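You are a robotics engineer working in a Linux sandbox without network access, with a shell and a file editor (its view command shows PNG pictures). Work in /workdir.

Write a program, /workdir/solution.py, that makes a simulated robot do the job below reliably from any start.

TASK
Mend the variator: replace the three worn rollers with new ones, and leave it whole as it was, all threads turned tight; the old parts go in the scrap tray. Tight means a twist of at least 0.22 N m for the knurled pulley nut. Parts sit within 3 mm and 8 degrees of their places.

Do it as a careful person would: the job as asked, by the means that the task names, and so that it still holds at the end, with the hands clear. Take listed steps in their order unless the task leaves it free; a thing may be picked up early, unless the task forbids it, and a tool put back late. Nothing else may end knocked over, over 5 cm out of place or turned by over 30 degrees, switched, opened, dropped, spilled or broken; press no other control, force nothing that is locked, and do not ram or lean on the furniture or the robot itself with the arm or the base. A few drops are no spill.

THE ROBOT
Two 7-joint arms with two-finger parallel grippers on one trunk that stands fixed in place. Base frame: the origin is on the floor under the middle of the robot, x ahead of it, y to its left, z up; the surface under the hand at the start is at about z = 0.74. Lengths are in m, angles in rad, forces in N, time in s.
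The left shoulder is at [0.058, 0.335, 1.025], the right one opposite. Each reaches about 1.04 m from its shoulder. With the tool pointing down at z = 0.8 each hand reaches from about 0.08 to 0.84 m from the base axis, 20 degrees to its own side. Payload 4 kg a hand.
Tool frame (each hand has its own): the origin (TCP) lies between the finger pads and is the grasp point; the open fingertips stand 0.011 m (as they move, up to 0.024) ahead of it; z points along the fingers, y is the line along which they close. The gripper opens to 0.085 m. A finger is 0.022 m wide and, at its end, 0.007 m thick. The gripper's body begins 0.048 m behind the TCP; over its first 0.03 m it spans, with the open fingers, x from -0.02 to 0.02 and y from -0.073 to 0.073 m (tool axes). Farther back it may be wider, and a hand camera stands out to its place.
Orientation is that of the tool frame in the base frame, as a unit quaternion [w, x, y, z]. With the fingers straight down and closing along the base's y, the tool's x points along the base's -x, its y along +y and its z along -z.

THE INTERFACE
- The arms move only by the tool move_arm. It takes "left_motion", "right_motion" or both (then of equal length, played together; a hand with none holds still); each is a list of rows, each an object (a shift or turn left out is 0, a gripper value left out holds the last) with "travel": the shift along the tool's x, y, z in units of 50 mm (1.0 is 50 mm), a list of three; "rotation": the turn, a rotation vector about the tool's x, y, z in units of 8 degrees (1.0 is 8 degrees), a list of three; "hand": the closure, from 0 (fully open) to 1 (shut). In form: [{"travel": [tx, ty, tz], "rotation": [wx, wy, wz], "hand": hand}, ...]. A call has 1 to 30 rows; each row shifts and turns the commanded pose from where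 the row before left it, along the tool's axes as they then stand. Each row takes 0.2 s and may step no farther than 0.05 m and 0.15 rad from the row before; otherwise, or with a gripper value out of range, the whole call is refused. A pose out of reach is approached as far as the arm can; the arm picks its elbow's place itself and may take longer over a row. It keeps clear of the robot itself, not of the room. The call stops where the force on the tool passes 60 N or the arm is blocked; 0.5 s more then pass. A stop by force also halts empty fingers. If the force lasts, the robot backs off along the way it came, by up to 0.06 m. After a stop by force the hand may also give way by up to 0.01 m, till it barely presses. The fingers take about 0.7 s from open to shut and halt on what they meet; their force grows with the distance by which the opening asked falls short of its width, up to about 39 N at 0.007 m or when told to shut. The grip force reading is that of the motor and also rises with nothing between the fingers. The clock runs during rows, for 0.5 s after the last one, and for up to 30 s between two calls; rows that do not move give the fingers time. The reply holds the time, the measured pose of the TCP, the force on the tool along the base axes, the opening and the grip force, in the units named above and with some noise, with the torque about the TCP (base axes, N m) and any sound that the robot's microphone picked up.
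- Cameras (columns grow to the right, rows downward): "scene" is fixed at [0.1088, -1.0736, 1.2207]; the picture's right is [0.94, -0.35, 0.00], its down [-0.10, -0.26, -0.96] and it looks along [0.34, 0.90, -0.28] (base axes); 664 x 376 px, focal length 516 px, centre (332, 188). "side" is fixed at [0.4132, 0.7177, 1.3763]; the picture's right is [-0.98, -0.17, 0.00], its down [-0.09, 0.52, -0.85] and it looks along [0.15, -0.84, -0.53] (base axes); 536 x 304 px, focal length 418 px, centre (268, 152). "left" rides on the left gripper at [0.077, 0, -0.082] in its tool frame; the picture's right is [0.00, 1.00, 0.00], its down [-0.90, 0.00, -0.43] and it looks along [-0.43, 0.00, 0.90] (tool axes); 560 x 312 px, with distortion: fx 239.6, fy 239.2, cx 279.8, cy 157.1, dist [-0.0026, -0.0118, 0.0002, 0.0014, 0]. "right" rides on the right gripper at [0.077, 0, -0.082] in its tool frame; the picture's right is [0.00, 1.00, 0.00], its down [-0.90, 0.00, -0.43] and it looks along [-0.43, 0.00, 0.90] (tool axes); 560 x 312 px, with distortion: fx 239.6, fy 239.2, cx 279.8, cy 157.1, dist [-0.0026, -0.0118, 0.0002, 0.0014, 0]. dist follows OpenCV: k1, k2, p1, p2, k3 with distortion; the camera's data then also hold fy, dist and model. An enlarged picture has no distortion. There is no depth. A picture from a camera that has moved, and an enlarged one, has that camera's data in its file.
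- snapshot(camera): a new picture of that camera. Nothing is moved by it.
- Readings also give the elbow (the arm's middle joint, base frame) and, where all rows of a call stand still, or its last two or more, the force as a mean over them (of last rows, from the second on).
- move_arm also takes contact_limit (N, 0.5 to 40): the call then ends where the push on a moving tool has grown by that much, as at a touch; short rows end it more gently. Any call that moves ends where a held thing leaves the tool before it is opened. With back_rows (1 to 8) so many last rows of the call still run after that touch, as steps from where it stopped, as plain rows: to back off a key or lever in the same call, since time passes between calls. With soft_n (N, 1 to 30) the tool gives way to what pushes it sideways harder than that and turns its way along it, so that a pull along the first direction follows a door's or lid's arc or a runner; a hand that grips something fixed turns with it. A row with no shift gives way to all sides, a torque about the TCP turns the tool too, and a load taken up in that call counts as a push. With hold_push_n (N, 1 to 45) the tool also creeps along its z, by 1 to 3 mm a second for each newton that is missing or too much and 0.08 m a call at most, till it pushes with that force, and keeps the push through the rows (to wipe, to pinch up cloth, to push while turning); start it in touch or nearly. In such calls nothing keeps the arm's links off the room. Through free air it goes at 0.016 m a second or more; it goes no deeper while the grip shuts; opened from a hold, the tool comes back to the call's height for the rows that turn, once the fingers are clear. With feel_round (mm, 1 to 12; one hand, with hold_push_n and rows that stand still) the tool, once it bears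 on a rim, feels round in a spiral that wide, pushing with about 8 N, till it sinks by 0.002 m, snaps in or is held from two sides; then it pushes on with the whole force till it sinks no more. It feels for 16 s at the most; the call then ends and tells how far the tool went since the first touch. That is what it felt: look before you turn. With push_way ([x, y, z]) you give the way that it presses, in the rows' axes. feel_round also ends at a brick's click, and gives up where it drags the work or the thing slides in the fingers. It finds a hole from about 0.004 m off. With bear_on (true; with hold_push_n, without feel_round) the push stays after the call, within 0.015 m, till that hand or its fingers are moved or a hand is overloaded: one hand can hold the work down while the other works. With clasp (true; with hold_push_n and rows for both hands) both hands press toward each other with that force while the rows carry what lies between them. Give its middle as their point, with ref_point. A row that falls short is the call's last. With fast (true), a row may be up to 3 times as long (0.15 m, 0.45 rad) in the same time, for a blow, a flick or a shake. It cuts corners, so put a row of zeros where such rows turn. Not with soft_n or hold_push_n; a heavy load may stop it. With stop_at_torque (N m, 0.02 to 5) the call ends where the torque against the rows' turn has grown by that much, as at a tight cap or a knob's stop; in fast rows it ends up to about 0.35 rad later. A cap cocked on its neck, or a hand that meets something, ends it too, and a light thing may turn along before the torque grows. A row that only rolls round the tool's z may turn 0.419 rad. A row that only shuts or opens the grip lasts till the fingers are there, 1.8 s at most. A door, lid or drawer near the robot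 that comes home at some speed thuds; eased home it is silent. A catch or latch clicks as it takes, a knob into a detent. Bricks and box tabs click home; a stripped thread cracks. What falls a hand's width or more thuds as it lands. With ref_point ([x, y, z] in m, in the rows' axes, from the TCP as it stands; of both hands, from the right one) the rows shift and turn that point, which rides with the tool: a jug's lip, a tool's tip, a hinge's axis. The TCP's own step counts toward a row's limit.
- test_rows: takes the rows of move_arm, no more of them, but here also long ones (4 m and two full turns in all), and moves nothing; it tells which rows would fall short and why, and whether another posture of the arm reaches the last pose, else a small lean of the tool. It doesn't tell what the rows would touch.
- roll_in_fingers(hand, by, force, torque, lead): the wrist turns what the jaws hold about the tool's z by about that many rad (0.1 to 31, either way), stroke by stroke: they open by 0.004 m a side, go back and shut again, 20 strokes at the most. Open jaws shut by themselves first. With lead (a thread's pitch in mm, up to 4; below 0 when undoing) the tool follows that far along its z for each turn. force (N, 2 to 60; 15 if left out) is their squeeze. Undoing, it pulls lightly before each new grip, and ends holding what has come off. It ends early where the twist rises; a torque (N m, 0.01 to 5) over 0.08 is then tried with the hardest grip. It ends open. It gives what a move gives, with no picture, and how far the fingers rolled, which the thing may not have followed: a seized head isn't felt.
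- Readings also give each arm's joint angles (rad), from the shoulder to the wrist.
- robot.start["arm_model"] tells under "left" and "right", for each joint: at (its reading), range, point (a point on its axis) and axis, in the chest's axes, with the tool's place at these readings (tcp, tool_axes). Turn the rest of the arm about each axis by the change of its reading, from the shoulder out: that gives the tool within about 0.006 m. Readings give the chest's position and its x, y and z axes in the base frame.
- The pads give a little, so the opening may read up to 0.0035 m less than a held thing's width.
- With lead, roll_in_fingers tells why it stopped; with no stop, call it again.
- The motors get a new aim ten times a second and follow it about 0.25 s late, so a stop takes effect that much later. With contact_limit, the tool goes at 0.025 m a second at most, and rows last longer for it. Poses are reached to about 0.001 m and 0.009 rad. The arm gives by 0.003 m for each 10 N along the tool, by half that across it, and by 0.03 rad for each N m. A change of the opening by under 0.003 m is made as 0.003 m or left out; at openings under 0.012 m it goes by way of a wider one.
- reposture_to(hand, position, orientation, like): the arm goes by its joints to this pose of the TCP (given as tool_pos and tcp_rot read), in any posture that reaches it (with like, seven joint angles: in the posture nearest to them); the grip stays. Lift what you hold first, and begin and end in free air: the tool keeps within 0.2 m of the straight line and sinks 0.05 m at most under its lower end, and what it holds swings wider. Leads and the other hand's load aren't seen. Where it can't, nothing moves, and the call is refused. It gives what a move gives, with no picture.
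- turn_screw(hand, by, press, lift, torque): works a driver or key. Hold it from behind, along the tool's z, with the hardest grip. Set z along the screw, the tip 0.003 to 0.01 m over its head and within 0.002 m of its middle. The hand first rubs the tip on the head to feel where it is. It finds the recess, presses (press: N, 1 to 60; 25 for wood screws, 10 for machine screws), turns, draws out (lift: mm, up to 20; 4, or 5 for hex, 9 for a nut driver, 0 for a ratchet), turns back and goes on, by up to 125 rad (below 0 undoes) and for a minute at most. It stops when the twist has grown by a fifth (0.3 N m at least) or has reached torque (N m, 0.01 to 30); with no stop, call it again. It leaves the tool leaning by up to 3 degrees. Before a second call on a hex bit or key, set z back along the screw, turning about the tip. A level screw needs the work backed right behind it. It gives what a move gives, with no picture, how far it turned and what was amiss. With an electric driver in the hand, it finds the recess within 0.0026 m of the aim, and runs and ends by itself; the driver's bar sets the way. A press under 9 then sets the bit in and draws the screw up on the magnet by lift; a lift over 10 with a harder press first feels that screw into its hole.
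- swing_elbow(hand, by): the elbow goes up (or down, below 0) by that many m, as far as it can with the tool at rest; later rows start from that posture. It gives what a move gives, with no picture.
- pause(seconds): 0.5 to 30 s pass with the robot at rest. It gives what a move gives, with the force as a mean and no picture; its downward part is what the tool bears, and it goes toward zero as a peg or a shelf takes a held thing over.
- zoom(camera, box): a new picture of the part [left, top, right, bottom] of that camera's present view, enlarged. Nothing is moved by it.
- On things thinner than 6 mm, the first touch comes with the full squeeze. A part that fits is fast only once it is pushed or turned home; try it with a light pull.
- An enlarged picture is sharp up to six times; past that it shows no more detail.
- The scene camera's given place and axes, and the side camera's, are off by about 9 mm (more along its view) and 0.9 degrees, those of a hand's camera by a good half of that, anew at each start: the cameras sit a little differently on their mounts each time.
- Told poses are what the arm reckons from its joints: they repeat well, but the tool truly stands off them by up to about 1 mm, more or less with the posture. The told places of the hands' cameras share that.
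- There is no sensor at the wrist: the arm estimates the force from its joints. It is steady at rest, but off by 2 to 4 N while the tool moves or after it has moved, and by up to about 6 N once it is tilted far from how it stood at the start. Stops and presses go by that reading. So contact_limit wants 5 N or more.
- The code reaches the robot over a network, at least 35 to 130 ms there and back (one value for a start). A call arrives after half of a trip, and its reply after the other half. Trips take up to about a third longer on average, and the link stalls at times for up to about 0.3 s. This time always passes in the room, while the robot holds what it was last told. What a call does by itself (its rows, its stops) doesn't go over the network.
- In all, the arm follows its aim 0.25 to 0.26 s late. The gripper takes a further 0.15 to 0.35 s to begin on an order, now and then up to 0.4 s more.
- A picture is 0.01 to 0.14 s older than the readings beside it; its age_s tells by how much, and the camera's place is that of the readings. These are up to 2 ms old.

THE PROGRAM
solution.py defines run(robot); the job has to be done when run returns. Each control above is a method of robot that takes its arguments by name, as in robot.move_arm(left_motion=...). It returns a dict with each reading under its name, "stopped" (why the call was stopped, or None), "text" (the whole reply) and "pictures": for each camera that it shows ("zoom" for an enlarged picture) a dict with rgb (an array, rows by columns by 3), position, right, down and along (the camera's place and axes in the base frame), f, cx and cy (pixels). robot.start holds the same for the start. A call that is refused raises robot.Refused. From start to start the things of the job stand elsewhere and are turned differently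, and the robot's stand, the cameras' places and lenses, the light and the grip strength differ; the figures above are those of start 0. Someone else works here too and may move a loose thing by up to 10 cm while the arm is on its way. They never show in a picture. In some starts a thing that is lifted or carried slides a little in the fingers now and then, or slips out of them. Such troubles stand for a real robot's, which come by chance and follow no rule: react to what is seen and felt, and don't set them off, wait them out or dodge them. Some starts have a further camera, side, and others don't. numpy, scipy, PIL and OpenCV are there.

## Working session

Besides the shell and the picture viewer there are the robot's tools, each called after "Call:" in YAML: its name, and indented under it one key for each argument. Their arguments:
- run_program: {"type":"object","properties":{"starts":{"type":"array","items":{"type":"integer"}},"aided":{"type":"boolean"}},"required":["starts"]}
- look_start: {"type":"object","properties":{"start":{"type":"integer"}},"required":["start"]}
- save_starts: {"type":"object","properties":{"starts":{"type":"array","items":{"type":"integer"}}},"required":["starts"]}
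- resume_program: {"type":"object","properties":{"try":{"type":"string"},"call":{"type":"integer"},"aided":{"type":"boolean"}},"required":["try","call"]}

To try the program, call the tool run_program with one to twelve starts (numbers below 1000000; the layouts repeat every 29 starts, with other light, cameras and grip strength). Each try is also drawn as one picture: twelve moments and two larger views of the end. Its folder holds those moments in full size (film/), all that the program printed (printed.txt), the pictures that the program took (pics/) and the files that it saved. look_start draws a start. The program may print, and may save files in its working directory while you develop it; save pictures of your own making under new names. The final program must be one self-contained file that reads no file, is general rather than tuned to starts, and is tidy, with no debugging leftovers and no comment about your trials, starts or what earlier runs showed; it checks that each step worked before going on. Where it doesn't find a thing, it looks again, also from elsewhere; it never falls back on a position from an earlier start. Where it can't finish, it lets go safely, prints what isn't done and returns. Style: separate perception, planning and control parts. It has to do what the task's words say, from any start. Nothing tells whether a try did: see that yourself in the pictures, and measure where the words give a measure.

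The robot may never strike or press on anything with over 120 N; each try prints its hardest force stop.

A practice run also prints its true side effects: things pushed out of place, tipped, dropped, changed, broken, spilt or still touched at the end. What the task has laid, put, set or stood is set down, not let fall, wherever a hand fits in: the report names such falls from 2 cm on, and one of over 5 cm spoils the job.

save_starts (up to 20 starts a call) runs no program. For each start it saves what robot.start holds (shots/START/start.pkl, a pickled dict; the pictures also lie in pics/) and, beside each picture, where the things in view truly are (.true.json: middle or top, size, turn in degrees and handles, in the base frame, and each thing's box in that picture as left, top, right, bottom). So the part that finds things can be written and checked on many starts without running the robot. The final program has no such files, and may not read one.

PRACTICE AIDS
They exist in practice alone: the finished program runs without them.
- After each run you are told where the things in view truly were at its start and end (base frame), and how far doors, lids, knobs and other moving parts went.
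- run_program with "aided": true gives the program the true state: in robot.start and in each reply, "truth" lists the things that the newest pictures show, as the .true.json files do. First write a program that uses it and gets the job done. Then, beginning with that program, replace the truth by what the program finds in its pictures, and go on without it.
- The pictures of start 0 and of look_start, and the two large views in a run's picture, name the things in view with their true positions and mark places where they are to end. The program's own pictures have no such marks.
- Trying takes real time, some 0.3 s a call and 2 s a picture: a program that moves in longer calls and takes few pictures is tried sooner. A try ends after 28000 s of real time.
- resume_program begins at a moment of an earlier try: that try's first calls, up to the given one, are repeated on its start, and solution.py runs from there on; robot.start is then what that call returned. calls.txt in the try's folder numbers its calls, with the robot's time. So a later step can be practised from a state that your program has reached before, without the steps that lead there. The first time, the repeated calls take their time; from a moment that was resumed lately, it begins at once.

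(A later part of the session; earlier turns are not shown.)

View /workdir/m.png

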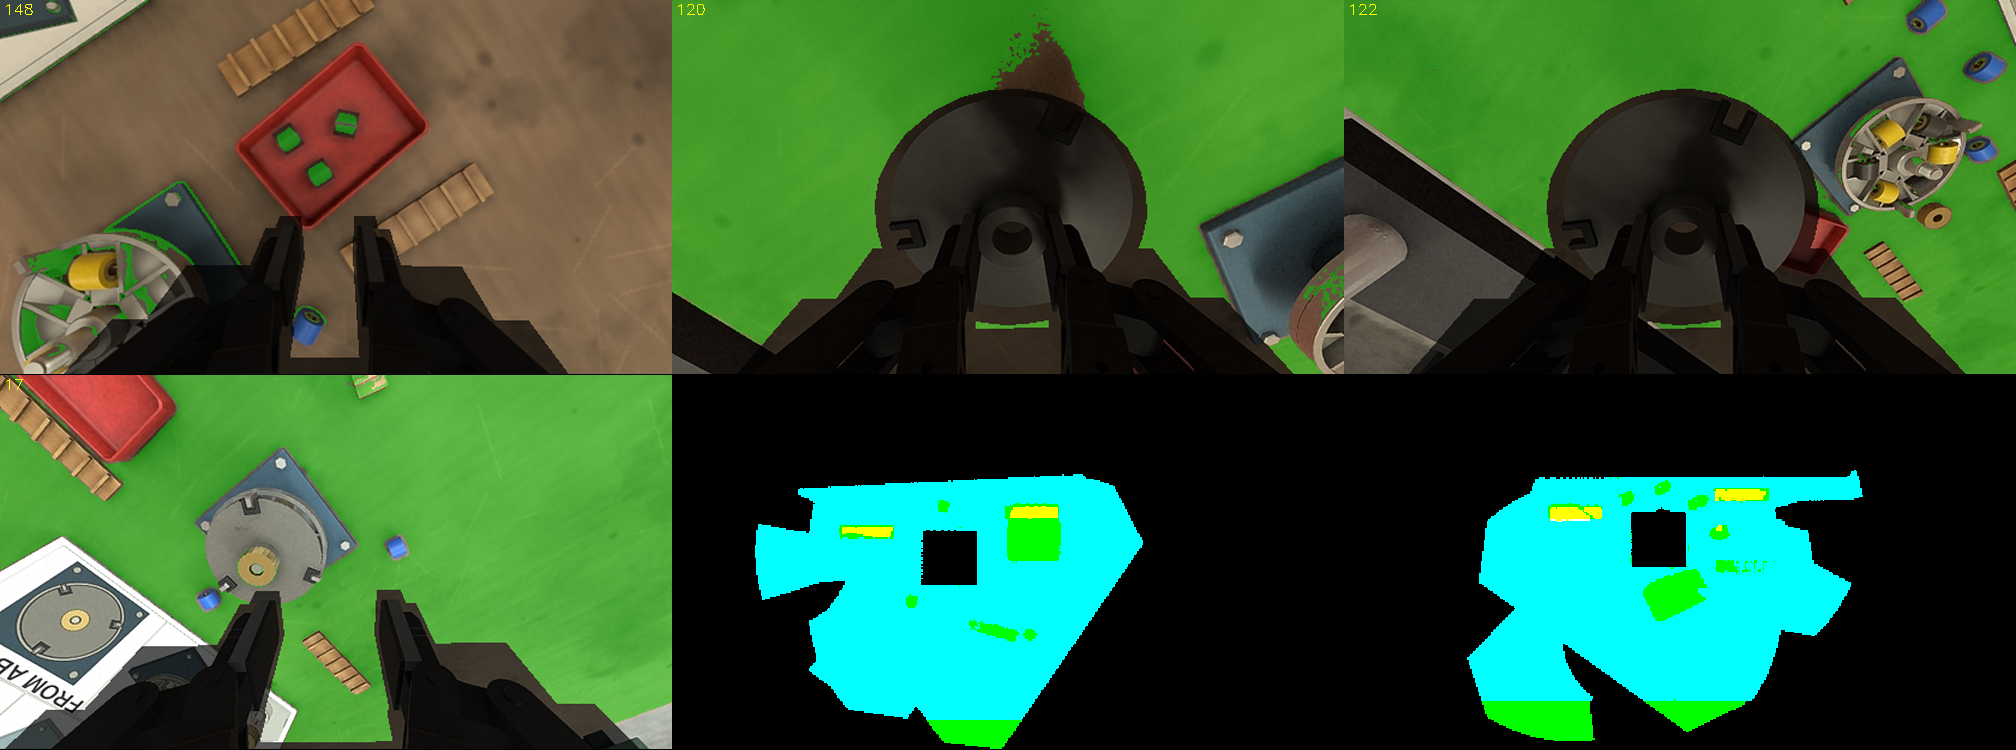

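```bash
cd /workdir; wc -l src/*.py; cat src/a_geom.py; cat src/b_percep.py
```

```text
  255 src/a_geom.py
  649 src/b_percep.py
  277 src/c_plan.py
  143 src/d_control.py
  502 src/e_job.py
  181 src/z_dev.py
 2007 total
"""Mend the variator: take off nut and ramp plate, swap the worn rollers for new ones, close it up tight.

The file has five parts: geometry, perception, planning, control and the job itself.
Lengths are in metres, angles in radians, forces in newtons.
"""
from collections import Counter
from contextlib import suppress
from dataclasses import dataclass
from functools import lru_cache
from itertools import product

import cv2
import numpy as np
from scipy import ndimage
from scipy.spatial.transform import Rotation

# ======================================================================================
# Geometry: the shapes of the parts and of the hand
# ======================================================================================

BENCH_Z = 0.74

# The variator. Its frame lies in the middle of its foot, with x toward a guide post.
FOOT_HALF, FOOT_TOP = 0.070, 0.009
BOLT_AT, BOLT_R, BOLT_TOP = 0.0596, 0.0051, 0.014
RIM_R, RIM_INNER_R, RIM_BOTTOM, RIM_TOP = 0.0623, 0.0583, 0.044, 0.0597
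WALL_INNER, WALL_OUTER, WALL_TOP = 0.0097, 0.0127, 0.059
BOSS_R, BOSS_TOP = 0.013, 0.074
SHAFT_R, STUD_R, STUD_TOP = 0.008, 0.005, 0.1035
POST_AT, POST_TOP = 0.055, 0.083
POST_ANGLES = np.radians([0, 120, 240])
SLOT_ANGLES = np.radians([30, 90, 150, 210, 270, 330])
SLOT_AT, SLOT_Z = 0.038, 0.0614

# The ramp plate and the nut. Their frames lie in the middle of their undersides.
PLATE_R, PLATE_TOP = 0.0575, 0.003
SLIDE_FROM, SLIDE_TO, SLIDE_HALF, SLIDE_TOP = 0.0444, 0.058, 0.0076, 0.0053
HUB_R, BORE_R, HUB_TOP = 0.0157, 0.0085, 0.017
NUT_R, NUT_HOLE_R, NUT_TOP = 0.0168, 0.00635, 0.014
NUT_SEAT = BOSS_TOP + HUB_TOP
THREAD_PITCH, THREAD_LENGTH = 0.00125, 0.007

# A roller's frame lies in its middle, with z along its axis.
ROLLER_R, ROLLER_HALF = 0.0115, 0.009
TRAY_HALF, TRAY_TOP, TRAY_FLOOR = np.array([0.065, 0.045]), 0.028, 0.004
CRADLE_TOP = 0.010
LEAFLET_SLOPE = np.radians(57)

FULL_OPENING = 0.085
UP = np.array([0.0, 0.0, 1.0])
FINGERS_DOWN = np.diag([-1.0, 1.0, -1.0])


class Trouble(Exception):
    """A step did not work."""


def rotation(vector):
    return cv2.Rodrigues(np.array(vector, float))[0]


def rotation_vector(matrix):
    return Rotation.from_matrix(matrix).as_rotvec()


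def unit(vector):
    return vector / np.linalg.norm(vector, axis=-1, keepdims=True)


def heading(angle):
    return np.array([np.cos(angle), np.sin(angle), 0.0])


def bearing(vector):
    return np.arctan2(vector[1], vector[0])


def wrapped(angle, period=2 * np.pi):
    return (angle + period / 2) % period - period / 2


def apart(a, b):
    """Horizontal distance."""
    return np.linalg.norm((np.asarray(a)[..., :2] - np.asarray(b)[..., :2]), axis=-1)


def attitude(yaw):
    """The tool pointing down, turned by yaw."""
    return rotation(yaw * UP) @ FINGERS_DOWN


def tilt_and_yaw(matrix):
    """Splits a tool attitude into the shortest tilt from straight down and a yaw."""
    axis = np.cross(-UP, matrix[:, 2])
    size = np.linalg.norm(axis)
    tilt = axis * (np.arctan2(size, -matrix[2, 2]) / size) if size > 1e-9 else axis
    return tilt, bearing(-(rotation(-tilt) @ matrix)[:, 0])


class Pose:
    """A place p and an attitude R."""

    def __init__(self, p=(0, 0, 0), R=None):
        self.p = np.array(p, float)
        self.R = np.eye(3) if R is None else R

    @classmethod
    def upright(cls, p, yaw=0.0):
        return cls(p, rotation(yaw * UP))

    @property
    def yaw(self):
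        return bearing(self.R[:, 0])

    @property
    def tilt(self):
        """The angle of z from the vertical, either way up."""
        return np.arccos(min(1.0, abs(self.R[2, 2])))

    def __call__(self, points):
        return np.asarray(points, float) @ self.R.T + self.p

    def __matmul__(self, other):
        return Pose(self(other.p), self.R @ other.R)

    def local(self, points):
        return (np.asarray(points, float) - self.p) @ self.R

    def inverse(self):
        return Pose(-self.p @ self.R, self.R.T)

    def shifted(self, shift):
        return Pose(self.p + shift, self.R)

    def nudged(self, step, axes=np.eye(3)):
        """Shifted by step[:3] and turned by step[3:], both taken along the given axes."""
        return Pose(self.p + axes @ step[:3], rotation(axes @ step[3:]) @ self.R)


@dataclass
class Solid:
    """A box, or with is_round a cylinder about its z."""
    pose: Pose
    half: np.ndarray
    is_round: bool = False

    @classmethod
    def box(cls, low, high):
        low, high = np.array(low, float), np.array(high, float)
        return cls(Pose((low + high) / 2), abs(high - low) / 2)

    @classmethod
    def drum(cls, radius, bottom, top):
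        return cls(Pose((bottom + top) / 2 * UP), np.array([radius, radius, (top - bottom) / 2]), True)

    def at(self, frame):
        return Solid(frame @ self.pose, self.half, self.is_round)

    def gap(self, points):
        """Distance from the surface, below zero inside."""
        q = abs(self.pose.local(points))
        if self.is_round:
            q = np.stack([np.hypot(q[:, 0], q[:, 1]), q[:, 2]], 1) - self.half[1:]
        else:
            q = q - self.half

    def corners(self, margin=0.0):
        if self.is_round:
            shape = [heading(a) + z * UP for z in (-1, 1) for a in np.arange(32) * np.pi / 16]
        else:
            shape = list(product((-1, 1), repeat=3))
        return self.pose(np.array(shape) * (self.half + margin))

    def skin(self, spacing):
        """Points spread over the surface."""
        if self.is_round:
            return self.corners()
        sides = [np.linspace(-1, 1, int(2 * h / spacing) + 2) for h in self.half]
        grid = np.array(list(product(*sides)))
        return self.pose(grid[abs(grid).max(1) > 0.999] * self.half)


def placed(solids, frame):
    return [solid.at(frame) for solid in solids]


ROLLER_SOLID = Solid.drum(ROLLER_R, -ROLLER_HALF, ROLLER_HALF)
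TRAY_SOLID = Solid.box([*-TRAY_HALF, 0], [*TRAY_HALF, TRAY_TOP])
TRAY_WALLS = [Solid.box([*(s * (TRAY_HALF - 0.004) * w - TRAY_HALF * (1 - w)), 0],
                        [*(s * TRAY_HALF * w + TRAY_HALF * (1 - w)), TRAY_TOP])
              for s in (-1, 1) for w in np.eye(2)]
PART_SOLIDS = {
    "new roller": [ROLLER_SOLID],
    "worn roller": [ROLLER_SOLID],
    "nut": [Solid.drum(NUT_R, 0, NUT_TOP)],
    "plate": [Solid.drum(PLATE_R + 0.001, 0, SLIDE_TOP), Solid.drum(HUB_R, 0, HUB_TOP)],
}
SIZE = {"new roller": 0.015, "worn roller": 0.015, "nut": NUT_R, "plate": PLATE_R}
VARIATOR_SOLIDS = [
    Solid.box([-FOOT_HALF, -FOOT_HALF, 0], [FOOT_HALF, FOOT_HALF, FOOT_TOP]),
    Solid.drum(0.02, 0, RIM_BOTTOM),
    Solid.drum(RIM_R, RIM_BOTTOM, RIM_TOP),
    Solid.drum(BOSS_R, RIM_TOP, BOSS_TOP),
    Solid.drum(SHAFT_R, BOSS_TOP, STUD_TOP),
    *[Solid.drum(0.006, 0, BOLT_TOP).at(Pose([x * BOLT_AT, y * BOLT_AT, 0])) for x, y in product((-1, 1), repeat=2)],
    *[Solid.box([POST_AT - 0.005, -0.0035, RIM_TOP], [POST_AT + 0.006, 0.0035, POST_TOP]).at(Pose.upright([0, 0, 0], a))
      for a in POST_ANGLES],
]


def fingertip(opening):
    """How far the fingertips stand ahead of the TCP: the fingers swing on links."""
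    return np.sqrt(0.057 ** 2 - (opening / 2 - 0.0055) ** 2) - 0.0326


def finger_solids(opening):
    """Pads, their backs, knuckles, links and palm, in the tool frame."""
    tip, y = fingertip(opening), opening / 2
    solids = [Solid.box([-0.02, -0.043, -0.08], [0.02, 0.043, -0.048])]
    for s in (-1, 1):
        solids += [Solid.box([-0.011, s * y, tip - 0.038], [0.011, s * (y + 0.0075), tip]),
                   Solid.box([-0.0075, s * (y + 0.0075), tip - 0.04], [0.0075, s * (y + 0.0135), tip - 0.005]),
                   Solid.box([-0.015, s * y, tip - 0.058], [0.015, s * (y + 0.031), tip - 0.038]),
                   Solid.box([-0.02, s * min(y, 0.02), -0.056], [0.02, s * (y + 0.018), tip - 0.058]),
                   Solid.box([-0.014, s * 0.02, -0.056], [0.014, s * min(y + 0.041, 0.075), tip - 0.058]),
                   Solid.box([-0.014, s * 0.02, -0.098], [0.014, s * max(0.068, y + 0.031), -0.056])]
    return solids


@lru_cache(maxsize=None)
def hand_points(opening):
    """Points on the whole hand, with its camera and wrist, in the tool frame."""
    rest = [Solid.box([-0.06, -0.018, -0.127], [-0.037, 0.018, -0.087]),
            Solid.box([0.069, -0.014, -0.124], [0.104, 0.014, -0.089]),
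            Solid.box([0.04, -0.045, -0.175], [0.078, 0.045, -0.145]),
            Solid.drum(0.038, -0.11, -0.08), Solid.drum(0.046, -0.2, -0.145)]
    return np.vstack([s.skin(0.007 if s.pose.p[2] > -0.03 else 0.012) for s in finger_solids(opening) + rest])


@dataclass(eq=False)
class Part:
    """A loose part: a key of PART_SOLIDS and where it is."""
    kind: str
    pose: Pose

    @property
    def solids(self):
        return placed(PART_SOLIDS[self.kind], self.pose)

    @property
    def points(self):
        return np.vstack([solid.corners() for solid in self.solids])


# ======================================================================================
# Perception: pictures, colours, and fits of the known shapes to them
# ======================================================================================

class Eye:
    """A hand camera: its told mount, the error of that mount, and the bench's colour in it.

    fingers is where the camera shows the real tool, from the told one.
    """

    def __init__(self, picture, tool):
        self.told_mount = tool.inverse() @ camera_pose(picture)
        self.error, self.fingers = Pose(), Pose()
        self.calibrated = False
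        self.size = np.array(picture["rgb"].shape[1::-1], float)
        self.f, self.centre = picture["f"], np.array([picture["cx"], picture["cy"]])
        self.bench_colour = commonest_colour(picture["rgb"])

    @property
    def mount(self):
        return self.fingers.inverse() @ self.told_mount

    def box_round(self, tool, point, radius):
        """The part of the present view that shows a ball round the point."""
        q = (tool @ self.mount @ self.error).local(point)
        slant = np.linalg.norm(q) / q[2]
        half = self.size / 2 * np.clip(2 * self.f * radius * slant / q[2] / self.size[1], 0.2, 1)
        middle = np.clip(self.centre + self.f * q[:2] / q[2], half, self.size - half)
        return [float(v) for v in (*(middle - half), *(middle + half))]


def camera_pose(picture):
    u, _, vt = np.linalg.svd(np.stack([picture["right"], picture["down"], picture["along"]], 1))
    return Pose(picture["position"], u @ vt)


def commonest_colour(rgb):
    """The colour of the bench, which fills most of a hand camera's picture."""
    pixels = cv2.blur(rgb.astype(np.float32), (5, 5))[::4, ::4].reshape(-1, 3) + 4
    pixels = pixels[pixels[:, 1] > 45]
    hue = np.log(pixels[:, ::2] / pixels[:, 1:2])
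    counts, u, v = np.histogram2d(*hue.T, bins=np.arange(-1, 1, 0.02))
    i, j = np.unravel_index(np.argmax(ndimage.gaussian_filter(counts, 1)), counts.shape)
    return np.median(pixels[np.linalg.norm(hue - [u[i] + 0.01, v[j] + 0.01], axis=1) < 0.05], 0)


class View:
    """One undistorted picture of a hand camera. Colours are taken relative to the bench's."""

    def __init__(self, picture, eye, opening):
        self.eye, self.told, self.opening = eye, camera_pose(picture), opening
        self.tool = self.told @ eye.mount.inverse()
        self.f, self.centre = picture["f"], np.array([picture["cx"], picture["cy"]]) - 0.5
        self.image = (cv2.GaussianBlur(picture["rgb"].astype(np.float32), (0, 0), 0.9) + 4) / eye.bench_colour
        self.shape = self.image.shape[:2]
        log = np.log(self.image)
        self.red, self.blue, self.light = log[..., 0] - log[..., 1], log[..., 2] - log[..., 1], log[..., 1]
        self.hand = self.cover(placed(finger_solids(opening), self.tool), 0.001 if eye.calibrated else 0.007)

    @property
    def camera(self):
        return self.told @ self.eye.error

    def project(self, points, camera=None):
        q = (camera or self.camera).local(points)
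        return q[..., :2] / np.maximum(q[..., 2:], 0.005) * self.f + self.centre

    def on_level(self, pixel, z):
        """Where the ray through a pixel meets the level z, or None if it does not go down."""
        camera = self.camera
        ray = camera.R @ [*((pixel - self.centre) / self.f), 1]
        return camera.p + ray * (z - camera.p[2]) / ray[2] if ray[2] < -0.1 else None

    def pixel_size(self, point):
        return self.camera.local(point)[2] / self.f

    def cover(self, solids, margin=0.0):
        """The pixels that the solids take up."""
        mask = np.zeros(self.shape, np.uint8)
        for solid in solids:
            pixels = np.clip(self.project(solid.corners(margin)), -9999, 9999)
            cv2.fillConvexPoly(mask, cv2.convexHull(pixels.round().astype(np.int32)), 1)
        return mask > 0

    def read(self, image, points):
        """The image's values at the points; zero outside the picture."""
        x, y = np.moveaxis(self.project(points).round().astype(int), -1, 0)
        inside = (x >= 0) & (x < self.shape[1]) & (y >= 0) & (y < self.shape[0])
        return image[y * inside, x * inside] * inside

    def colour(self, name):
        """The pixels that have the colour of the named stuff."""
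        red, blue, light = self.red, self.blue, self.light
        grey = (abs(red + 0.12) < 0.13) & (abs(blue - 0.14) < 0.16) & (blue - red > 0.11)
        return ~self.hand & {
            "bench": lambda: (np.hypot(red, blue) < 0.075) & (light > -0.9),
            "foot": lambda: (abs(red + 0.45) < 0.17) & (abs(blue - 0.35) < 0.15),
            "tray": lambda: (red > 0.45) & (blue < 0.3),
            "cradle": lambda: (abs(red - 0.1) < 0.1) & (abs(blue + 0.24) < 0.13),
            "paper": lambda: grey & (light > 0.1),
            "plate": lambda: grey,
            "nut": lambda: (abs(red - 0.05) < 0.2) & (abs(blue + 0.45) < 0.28),
            "sound roller": lambda: blue < -0.65,
            "new roller": lambda: (blue > 0.5) & (red < -0.25),
            "worn roller": lambda: grey & (light < -0.2),
        }[name]()


def blobs(mask, least=6):
    """The connected pieces of a mask, each as an array of pixels (x, y)."""
    labels, _ = ndimage.label(mask, np.ones((3, 3)))
    pieces = []
    for number, (rows, columns) in enumerate(ndimage.find_objects(labels), 1):
        y, x = np.nonzero(labels[rows, columns] == number)
        if len(x) >= least:
            pieces.append(np.stack([x + columns.start, y + rows.start], 1))
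    return pieces


def solve(misfit, spread, softness, rounds=6, start=None):
    """Robust least squares for a small step; spread is each unknown's prior range (0 fixes it)."""
    spread = np.array(spread, float)
    step, free = np.zeros(len(spread)) if start is None else start * (spread > 0), np.flatnonzero(spread)
< truncated lines 387-627 >
...3), directions=DIRECTIONS):
    """Fits a convex shape to its silhouettes, given as (view, pixels). Gives the pose and the misfit in metres."""
    extents = [(pixels @ directions.T).max(0) + 0.5 for _, pixels in sightings]

    def misfit(step):
        pose = guess.nudged(step[:6], axes)
        return np.concatenate([((view.project(pose(corners)) @ directions.T).max(0) - extent) * view.pixel_size(guess.p)
                               + step[6] for (view, _), extent in zip(sightings, extents)])

    step = solve(misfit, [*spread, 0.0004], 0.003, 4)
    step = solve(misfit, [*spread, 0.0004], 0.0006, 4, start=step)
    return guess.nudged(step[:6], axes), np.sqrt(np.mean(misfit(step) ** 2))


def lying(point, yaw):
    """The pose of a roller whose axis lies level, along yaw."""
    return Pose(point, rotation(yaw * UP) @ rotation([0, np.pi / 2, 0]))


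def fit_roller(sightings, point, z_spread):
    """A roller's pose, lying any way or standing, and the misfit. point is its rough place if it lies."""
    corners = ROLLER_SOLID.corners()
    starts = [(lying(point, yaw), 1.0) for yaw in np.arange(4) * np.pi / 4]
    starts.append((Pose(point - (ROLLER_R - ROLLER_HALF) * UP), 0.0))
    return min((fit_silhouette(sightings, corners, pose, [0.05, 0.05, z_spread, 0, 0, turn]) for pose, turn in starts),
               key=lambda fit: fit[1])


def fit_tray(view, bench_z):
    """The tray's pose if the picture shows all of it, else None."""
    for blob in blobs(ndimage.binary_closing(view.colour("tray"), iterations=2), 300):
        middle = view.on_level(blob.mean(0), bench_z + TRAY_TOP / 2)
        if middle is None or not 0.004 < len(blob) * view.pixel_size(middle) ** 2 < 0.02:
            continue
        pose, misfit = min((fit_silhouette([(view, blob)], TRAY_SOLID.corners(-0.001),
                                           Pose.upright([*middle[:2], bench_z], yaw), [0.05, 0.05, 0, 0, 0, 1])
                            for yaw in np.arange(4) * np.pi / 4), key=lambda fit: fit[1])
        if misfit < 0.003:
            return pose
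    return None


def slot_contents(views, variator):
    """What each channel of the open variator holds: a kind of roller, or None."""
    contents = []
    for angle in SLOT_ANGLES:
        back = [[SLOT_AT + ROLLER_R * np.sin(a), y, SLOT_Z + ROLLER_R * np.cos(a)]
                for a in np.linspace(-0.7, 0.7, 7) for y in np.linspace(-0.005, 0.005, 5)]
        points = (variator @ Pose.upright([0, 0, 0], angle))(back)
        seen = sum(view.read(~view.hand, points).sum() for view in views)
        share = {kind: sum(view.read(view.colour(kind), points).sum() for view in views) / max(seen, 1)
                 for kind in ("sound roller", "new roller", "worn roller")}
        kind = max(share, key=share.get)
        contents.append(kind if share[kind] > 0.5 else None)
    return contents


# ---- Any part: on the bench and in the fingers -----------------------------------------

FLAT_OUTLINES = {"nut": NUT_OUTLINE, "plate": PLATE_OUTLINE}


def flat_yaws(kind):
    return np.radians(np.arange(-60, 60, 3)) if kind == "plate" else [0.0]


def spot_flat(view, kind, mask, level):
    """The pose of the nut or the plate if it lies at about that level within the mask, else None."""
    outline, size = FLAT_OUTLINES[kind], SIZE[kind]
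    best, most = None, 0.55
    for blob in blobs(ndimage.binary_opening(view.colour(kind) & mask), 40):
        points = [view.on_level(pixel, level) for pixel in blob[::7]]
        cells, counts = np.unique(np.round([p[:2] / size for p in points if p is not None]), axis=0, return_counts=True)
        for cell in cells[counts > 0.3 * counts.max(initial=0)]:
            guess = Pose([*cell * size, level])
            pose, _ = match_outline(view, outline, guess, 0.8 * size, flat_yaws(kind))
            pose = fit_outline([view], outline, pose, [0.005, 0.005, 0.005, 0.05, 0.05, 0.05 * (kind == "plate")])
            share = agreement([view], outline, pose)
            if share > most:
                best, most = Pose.upright(view.on_level(view.project(pose.p), level), pose.yaw), share
    return best


def locate(part, views, bench_z):
    """The pose of a loose part near its last place, or None."""
    if part.kind in FLAT_OUTLINES:
        outline = FLAT_OUTLINES[part.kind]
        pose, _ = match_outline(views[0], outline, Pose.upright(part.pose.p, part.pose.yaw), 0.02, flat_yaws(part.kind))
        pose = Pose.upright(views[0].on_level(views[0].project(pose.p), part.pose.p[2]), pose.yaw)
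        pose = fit_outline(views, outline, pose, [0.003, 0.003, 0.002, 0, 0, 0.05 * (part.kind == "plate")])
        return pose if agreement(views, outline, pose) > 0.5 else None
    sightings = [(view, silhouette(view, part.kind, part.pose.p, 2 * ROLLER_R)) for view in views]
    if any(pixels is None for _, pixels in sightings):
        return None
    point = np.array([*part.pose.p[:2], bench_z + ROLLER_R])
    (free, least), (on_bench, misfit) = fit_roller(sightings, point, 0.01), fit_roller(sightings, point, 0)
    return None if least > 0.0012 else on_bench if misfit < least + 0.0002 else free


def locate_again(part, view):
    """The pose of a part that should not have moved, or None if it has."""
    spread = [0.002, 0.002, 0, 0, 0, 0 if part.kind == "nut" or "roller" in part.kind and part.pose.tilt < 0.5 else 0.03]
    if part.kind in FLAT_OUTLINES:
        pose = fit_outline([view], FLAT_OUTLINES[part.kind], part.pose, spread)
        return pose if agreement([view], FLAT_OUTLINES[part.kind], pose) > 0.5 else None
    pixels = silhouette(view, part.kind, part.pose.p, 2 * ROLLER_R)
    if pixels is None:
        return None
    pose, misfit = fit_silhouette([(view, pixels)], ROLLER_SOLID.corners(), part.pose, spread)
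    return pose if misfit < 0.0012 and apart(pose.p, part.pose.p) < 0.003 else None


def ground_shows(view, ground, point, radius):
    """Whether the disc round the point is all bench, or all tray, as far as it is in sight."""
    points = point + np.array([r * radius * heading(a) for r in (0.3, 0.65, 1) for a in np.arange(24) * np.pi / 12])
    return view.read(view.colour(ground), points).sum() >= 0.8 * view.read(~view.hand, points).sum()


def turn_between(part, pose):
    return rotation_vector(pose.R @ part.pose.R.T)[2]


def locate_held(held, view):
    """The pose of a held part in the tool frame, or None. It can slide and swing only between the pads."""
    guess = view.tool @ held.pose
    if held.kind in FLAT_OUTLINES:
        outline = FLAT_OUTLINES[held.kind]
        spread = [0.002, 0.0005, 0.002, 0.003, 0.03, 0.02 * (held.kind == "plate")]
        pose = fit_outline([view], outline, guess, spread, axes=view.tool.R)
        return view.tool.inverse() @ pose if agreement([view], outline, pose) > 0.4 else None
    pixels = silhouette(view, held.kind, guess.p, 2 * ROLLER_R)
    if pixels is None:
        return None
    pose, _ = fit_silhouette([(view, pixels)], ROLLER_SOLID.corners(), guess, [0.002, 0, 0.002, 0, 0, 0], view.tool.R,
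                             np.array([[0.0, 1.0], [0.0, -1.0]]))
    return view.tool.inverse() @ pose


# ---- The scene: what the pictures so far have shown ------------------------------------

class Scene:
    """Where things are on the bench. Every wide view brings it up to date."""

    CELL = 0.004

    def __init__(self):
        self.bench_z = BENCH_Z
        self.variator = None
        self.fitted = ["plate", "nut"]
        self.channels = None
        self.tray = None
        self.leaflet = None
        self.parts = []
        x, y = np.meshgrid(np.arange(0.1, 1.1, self.CELL), np.arange(-0.8, 0.8, self.CELL), indexing="ij")
        self.cells = np.stack([x, y, np.full_like(x, BENCH_Z)], -1)
        self.bare = np.zeros(x.shape, bool)
        self.seen = np.zeros(x.shape, bool)
        self.cradles = np.zeros(x.shape, bool)
        self.to_cradles = self.distance_map(self.cradles)

    def seat(self, kind):
        """Where the plate or the nut belongs."""
        return self.variator.shifted((BOSS_TOP if kind == "plate" else NUT_SEAT) * UP)

    def slot(self, index):
        """Where a roller belongs."""
        angle = self.variator.yaw + SLOT_ANGLES[index]
        return lying(self.variator.p + SLOT_AT * heading(angle) + SLOT_Z * UP, angle + np.pi / 2)

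    def outline(self):
        return [OPEN_OUTLINE, COVERED_OUTLINE, WHOLE_OUTLINE][len(self.fitted)]

    def loose(self, kind):
        return [part for part in self.parts if part.kind == kind]

    def in_tray(self, point):
        return self.tray is not None and bool((abs(self.tray.local(point)[:2]) < TRAY_HALF).all())

    def variator_solids(self):
        if self.variator is None:
            return []
        rollers = [ROLLER_SOLID.at(self.slot(i)) for i in range(6)
                   if not self.fitted and (self.channels is None or self.channels[i])]
        return placed(VARIATOR_SOLIDS, self.variator) + rollers + [
            solid for kind in self.fitted for solid in Part(kind, self.seat(kind)).solids]

    def solids(self, but=None):
        return (self.variator_solids() + (placed(TRAY_WALLS, self.tray) if self.tray else [])
                + ([self.leaflet] if self.leaflet else [])
                + [solid for part in self.parts if part is not but for solid in part.solids])

    def distance_map(self, mask):
        """A function that gives the horizontal distance of points from the cells of the mask."""
        distance = ndimage.distance_transform_edt(~mask) * self.CELL if mask.any() else np.ones(mask.shape)

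        def at(points):
            index = (np.atleast_2d(points)[:, :2] - self.cells[0, 0, :2]) / self.CELL
            return ndimage.map_coordinates(distance, index.T, order=1, mode="nearest")
        return at

    def unseen(self, point):
        """Whether some of the open bench round the point has not been in view."""
        cells = self.cells[~self.seen & (apart(self.cells, point) < 0.055)]
        for solid in self.variator_solids()[:1] + ([self.leaflet] if self.leaflet else []):
            cells = cells[solid.gap(cells) > 0.012]
        return len(cells) * self.CELL ** 2 > 0.0006

    def note(self, view, missing=()):
        """Takes in a wide view. Of nut and plate, only those that are missing are looked for."""
        self.note_leaflet(view)
        self.tray = fit_tray(view, self.bench_z) or self.tray
        tall = self.variator_solids() + ([self.leaflet] if self.leaflet else [])
        open_view = ~view.hand & ~view.cover(tall, 0.002)
        self.note_bench(view, open_view)
        for kind in FLAT_OUTLINES:
            pose = spot_flat(view, kind, open_view, self.bench_z) if kind in missing else None
            self.parts += [Part(kind, pose)] if pose else []
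        for kind in ("new roller", "worn roller"):
            self.note_rollers(view, open_view, kind)

    def note_bench(self, view, open_view):
        seen = view.read(open_view, self.cells) & self.steep(view, self.cells)
        self.bare[seen] = view.read(ndimage.binary_closing(view.colour("bench"), border_value=1), self.cells[seen])
        self.cradles[seen] = view.read(view.colour("cradle"), self.cells[seen] + 0.005 * UP)
        self.cradles = ndimage.binary_opening(self.cradles, np.ones((3, 3)))
        self.to_cradles = self.distance_map(self.cradles)
        self.seen |= seen

    def note_leaflet(self, view):
        """Finds the lower edge of the leaflet beyond the variator and takes it for a slanting wall."""
        if self.leaflet is not None:
            return
        paper, bench = view.colour("paper"), view.colour("bench")
        ahead, along = np.meshgrid(np.arange(0.09, 0.4, 0.002), np.arange(-0.35, 0.35, 0.005), indexing="ij")
        strips, best = np.stack([ahead, along, 0 * ahead], -1), 0.15
        for yaw in np.radians(np.arange(-30, 30.1, 1.5)):
            frame = Pose.upright(self.variator.p, yaw)
            length = (view.read(bench, frame(strips))[:-4] & view.read(paper, frame(strips))[4:]).sum(1) * 0.005
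            length = ndimage.uniform_filter1d(length, 3)
            if length.max() > best:
                best = length.max()
                edge = Pose(frame([ahead[np.argmax(length) + 2, 0], 0, 0]),
                            frame.R @ rotation([0, np.pi / 2 - LEAFLET_SLOPE, 0]))
                self.leaflet = Solid.box([0, -0.5, 0], [0.3, 0.5, 0.33]).at(edge)

    def note_rollers(self, view, open_view, kind):
        """Moves, adds and drops rollers of a kind, as far as the view shows their places."""
        plates = view.cover([solid for part in self.loose("plate") for solid in part.solids], 0.004)
        mask = view.colour(kind) & (open_view & ~plates if kind == "worn roller" else True)
        found = [point for blob in blobs(ndimage.binary_fill_holes(ndimage.binary_opening(mask)), 12)
                 for point in self.rollers_in(view, blob, kind)]
        for part in self.loose(kind):
            distances = [apart(point, part.pose.p) for point in found]
            in_view = view.read(open_view, part.points).all() and self.steep(view, part.pose.p)
            if distances and min(distances) < 0.016:
                point = found.pop(int(np.argmin(distances)))
                if min(distances) > 0.006 and in_view:
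                    part.pose = Pose(point, part.pose.R)
            elif in_view:
                self.parts.remove(part)
        self.parts += [Part(kind, Pose(point)) for point in found if self.steep(view, point)]

    @staticmethod
    def steep(view, points):
        """Whether the camera looks down on the points steeply enough to place them."""
        sight = points - view.camera.p
        return apart(sight, [0, 0]) < -1.3 * sight[..., 2]

    def rollers_in(self, view, blob, kind):
        """The places of the rollers that a patch of their colour can be."""
        point = view.on_level(blob.mean(0), self.bench_z + ROLLER_R)
        if point is None or apart(view.on_level(blob.mean(0), self.bench_z + SLOT_Z), self.variator.p) < RIM_R:
            return []
        scale = view.pixel_size(point)
        area = len(blob) * scale ** 3 / np.linalg.norm(point - view.camera.p) * view.f
        printed = self.leaflet is not None and self.leaflet.pose.local(point)[0] > -0.005
        if printed or not 1.2e-4 < area < 1.8e-3 or np.ptp(blob, axis=0).max() * scale > 0.08:
            return []
        if kind == "worn roller":
            ring = point + 0.026 * np.array([heading(a) for a in np.arange(24) * np.pi / 12])
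            if view.read(view.colour("bench") | view.colour("tray") | view.colour("cradle"), ring).mean() < 0.55:
                return []
        along = np.linalg.svd(blob - blob.mean(0), full_matrices=False)[2][0]
        pieces = np.array_split(blob[np.argsort(blob @ along)], max(1, round(area / 4.9e-4)))
        return [view.on_level(piece.mean(0), self.bench_z + ROLLER_R) for piece in pieces]
```

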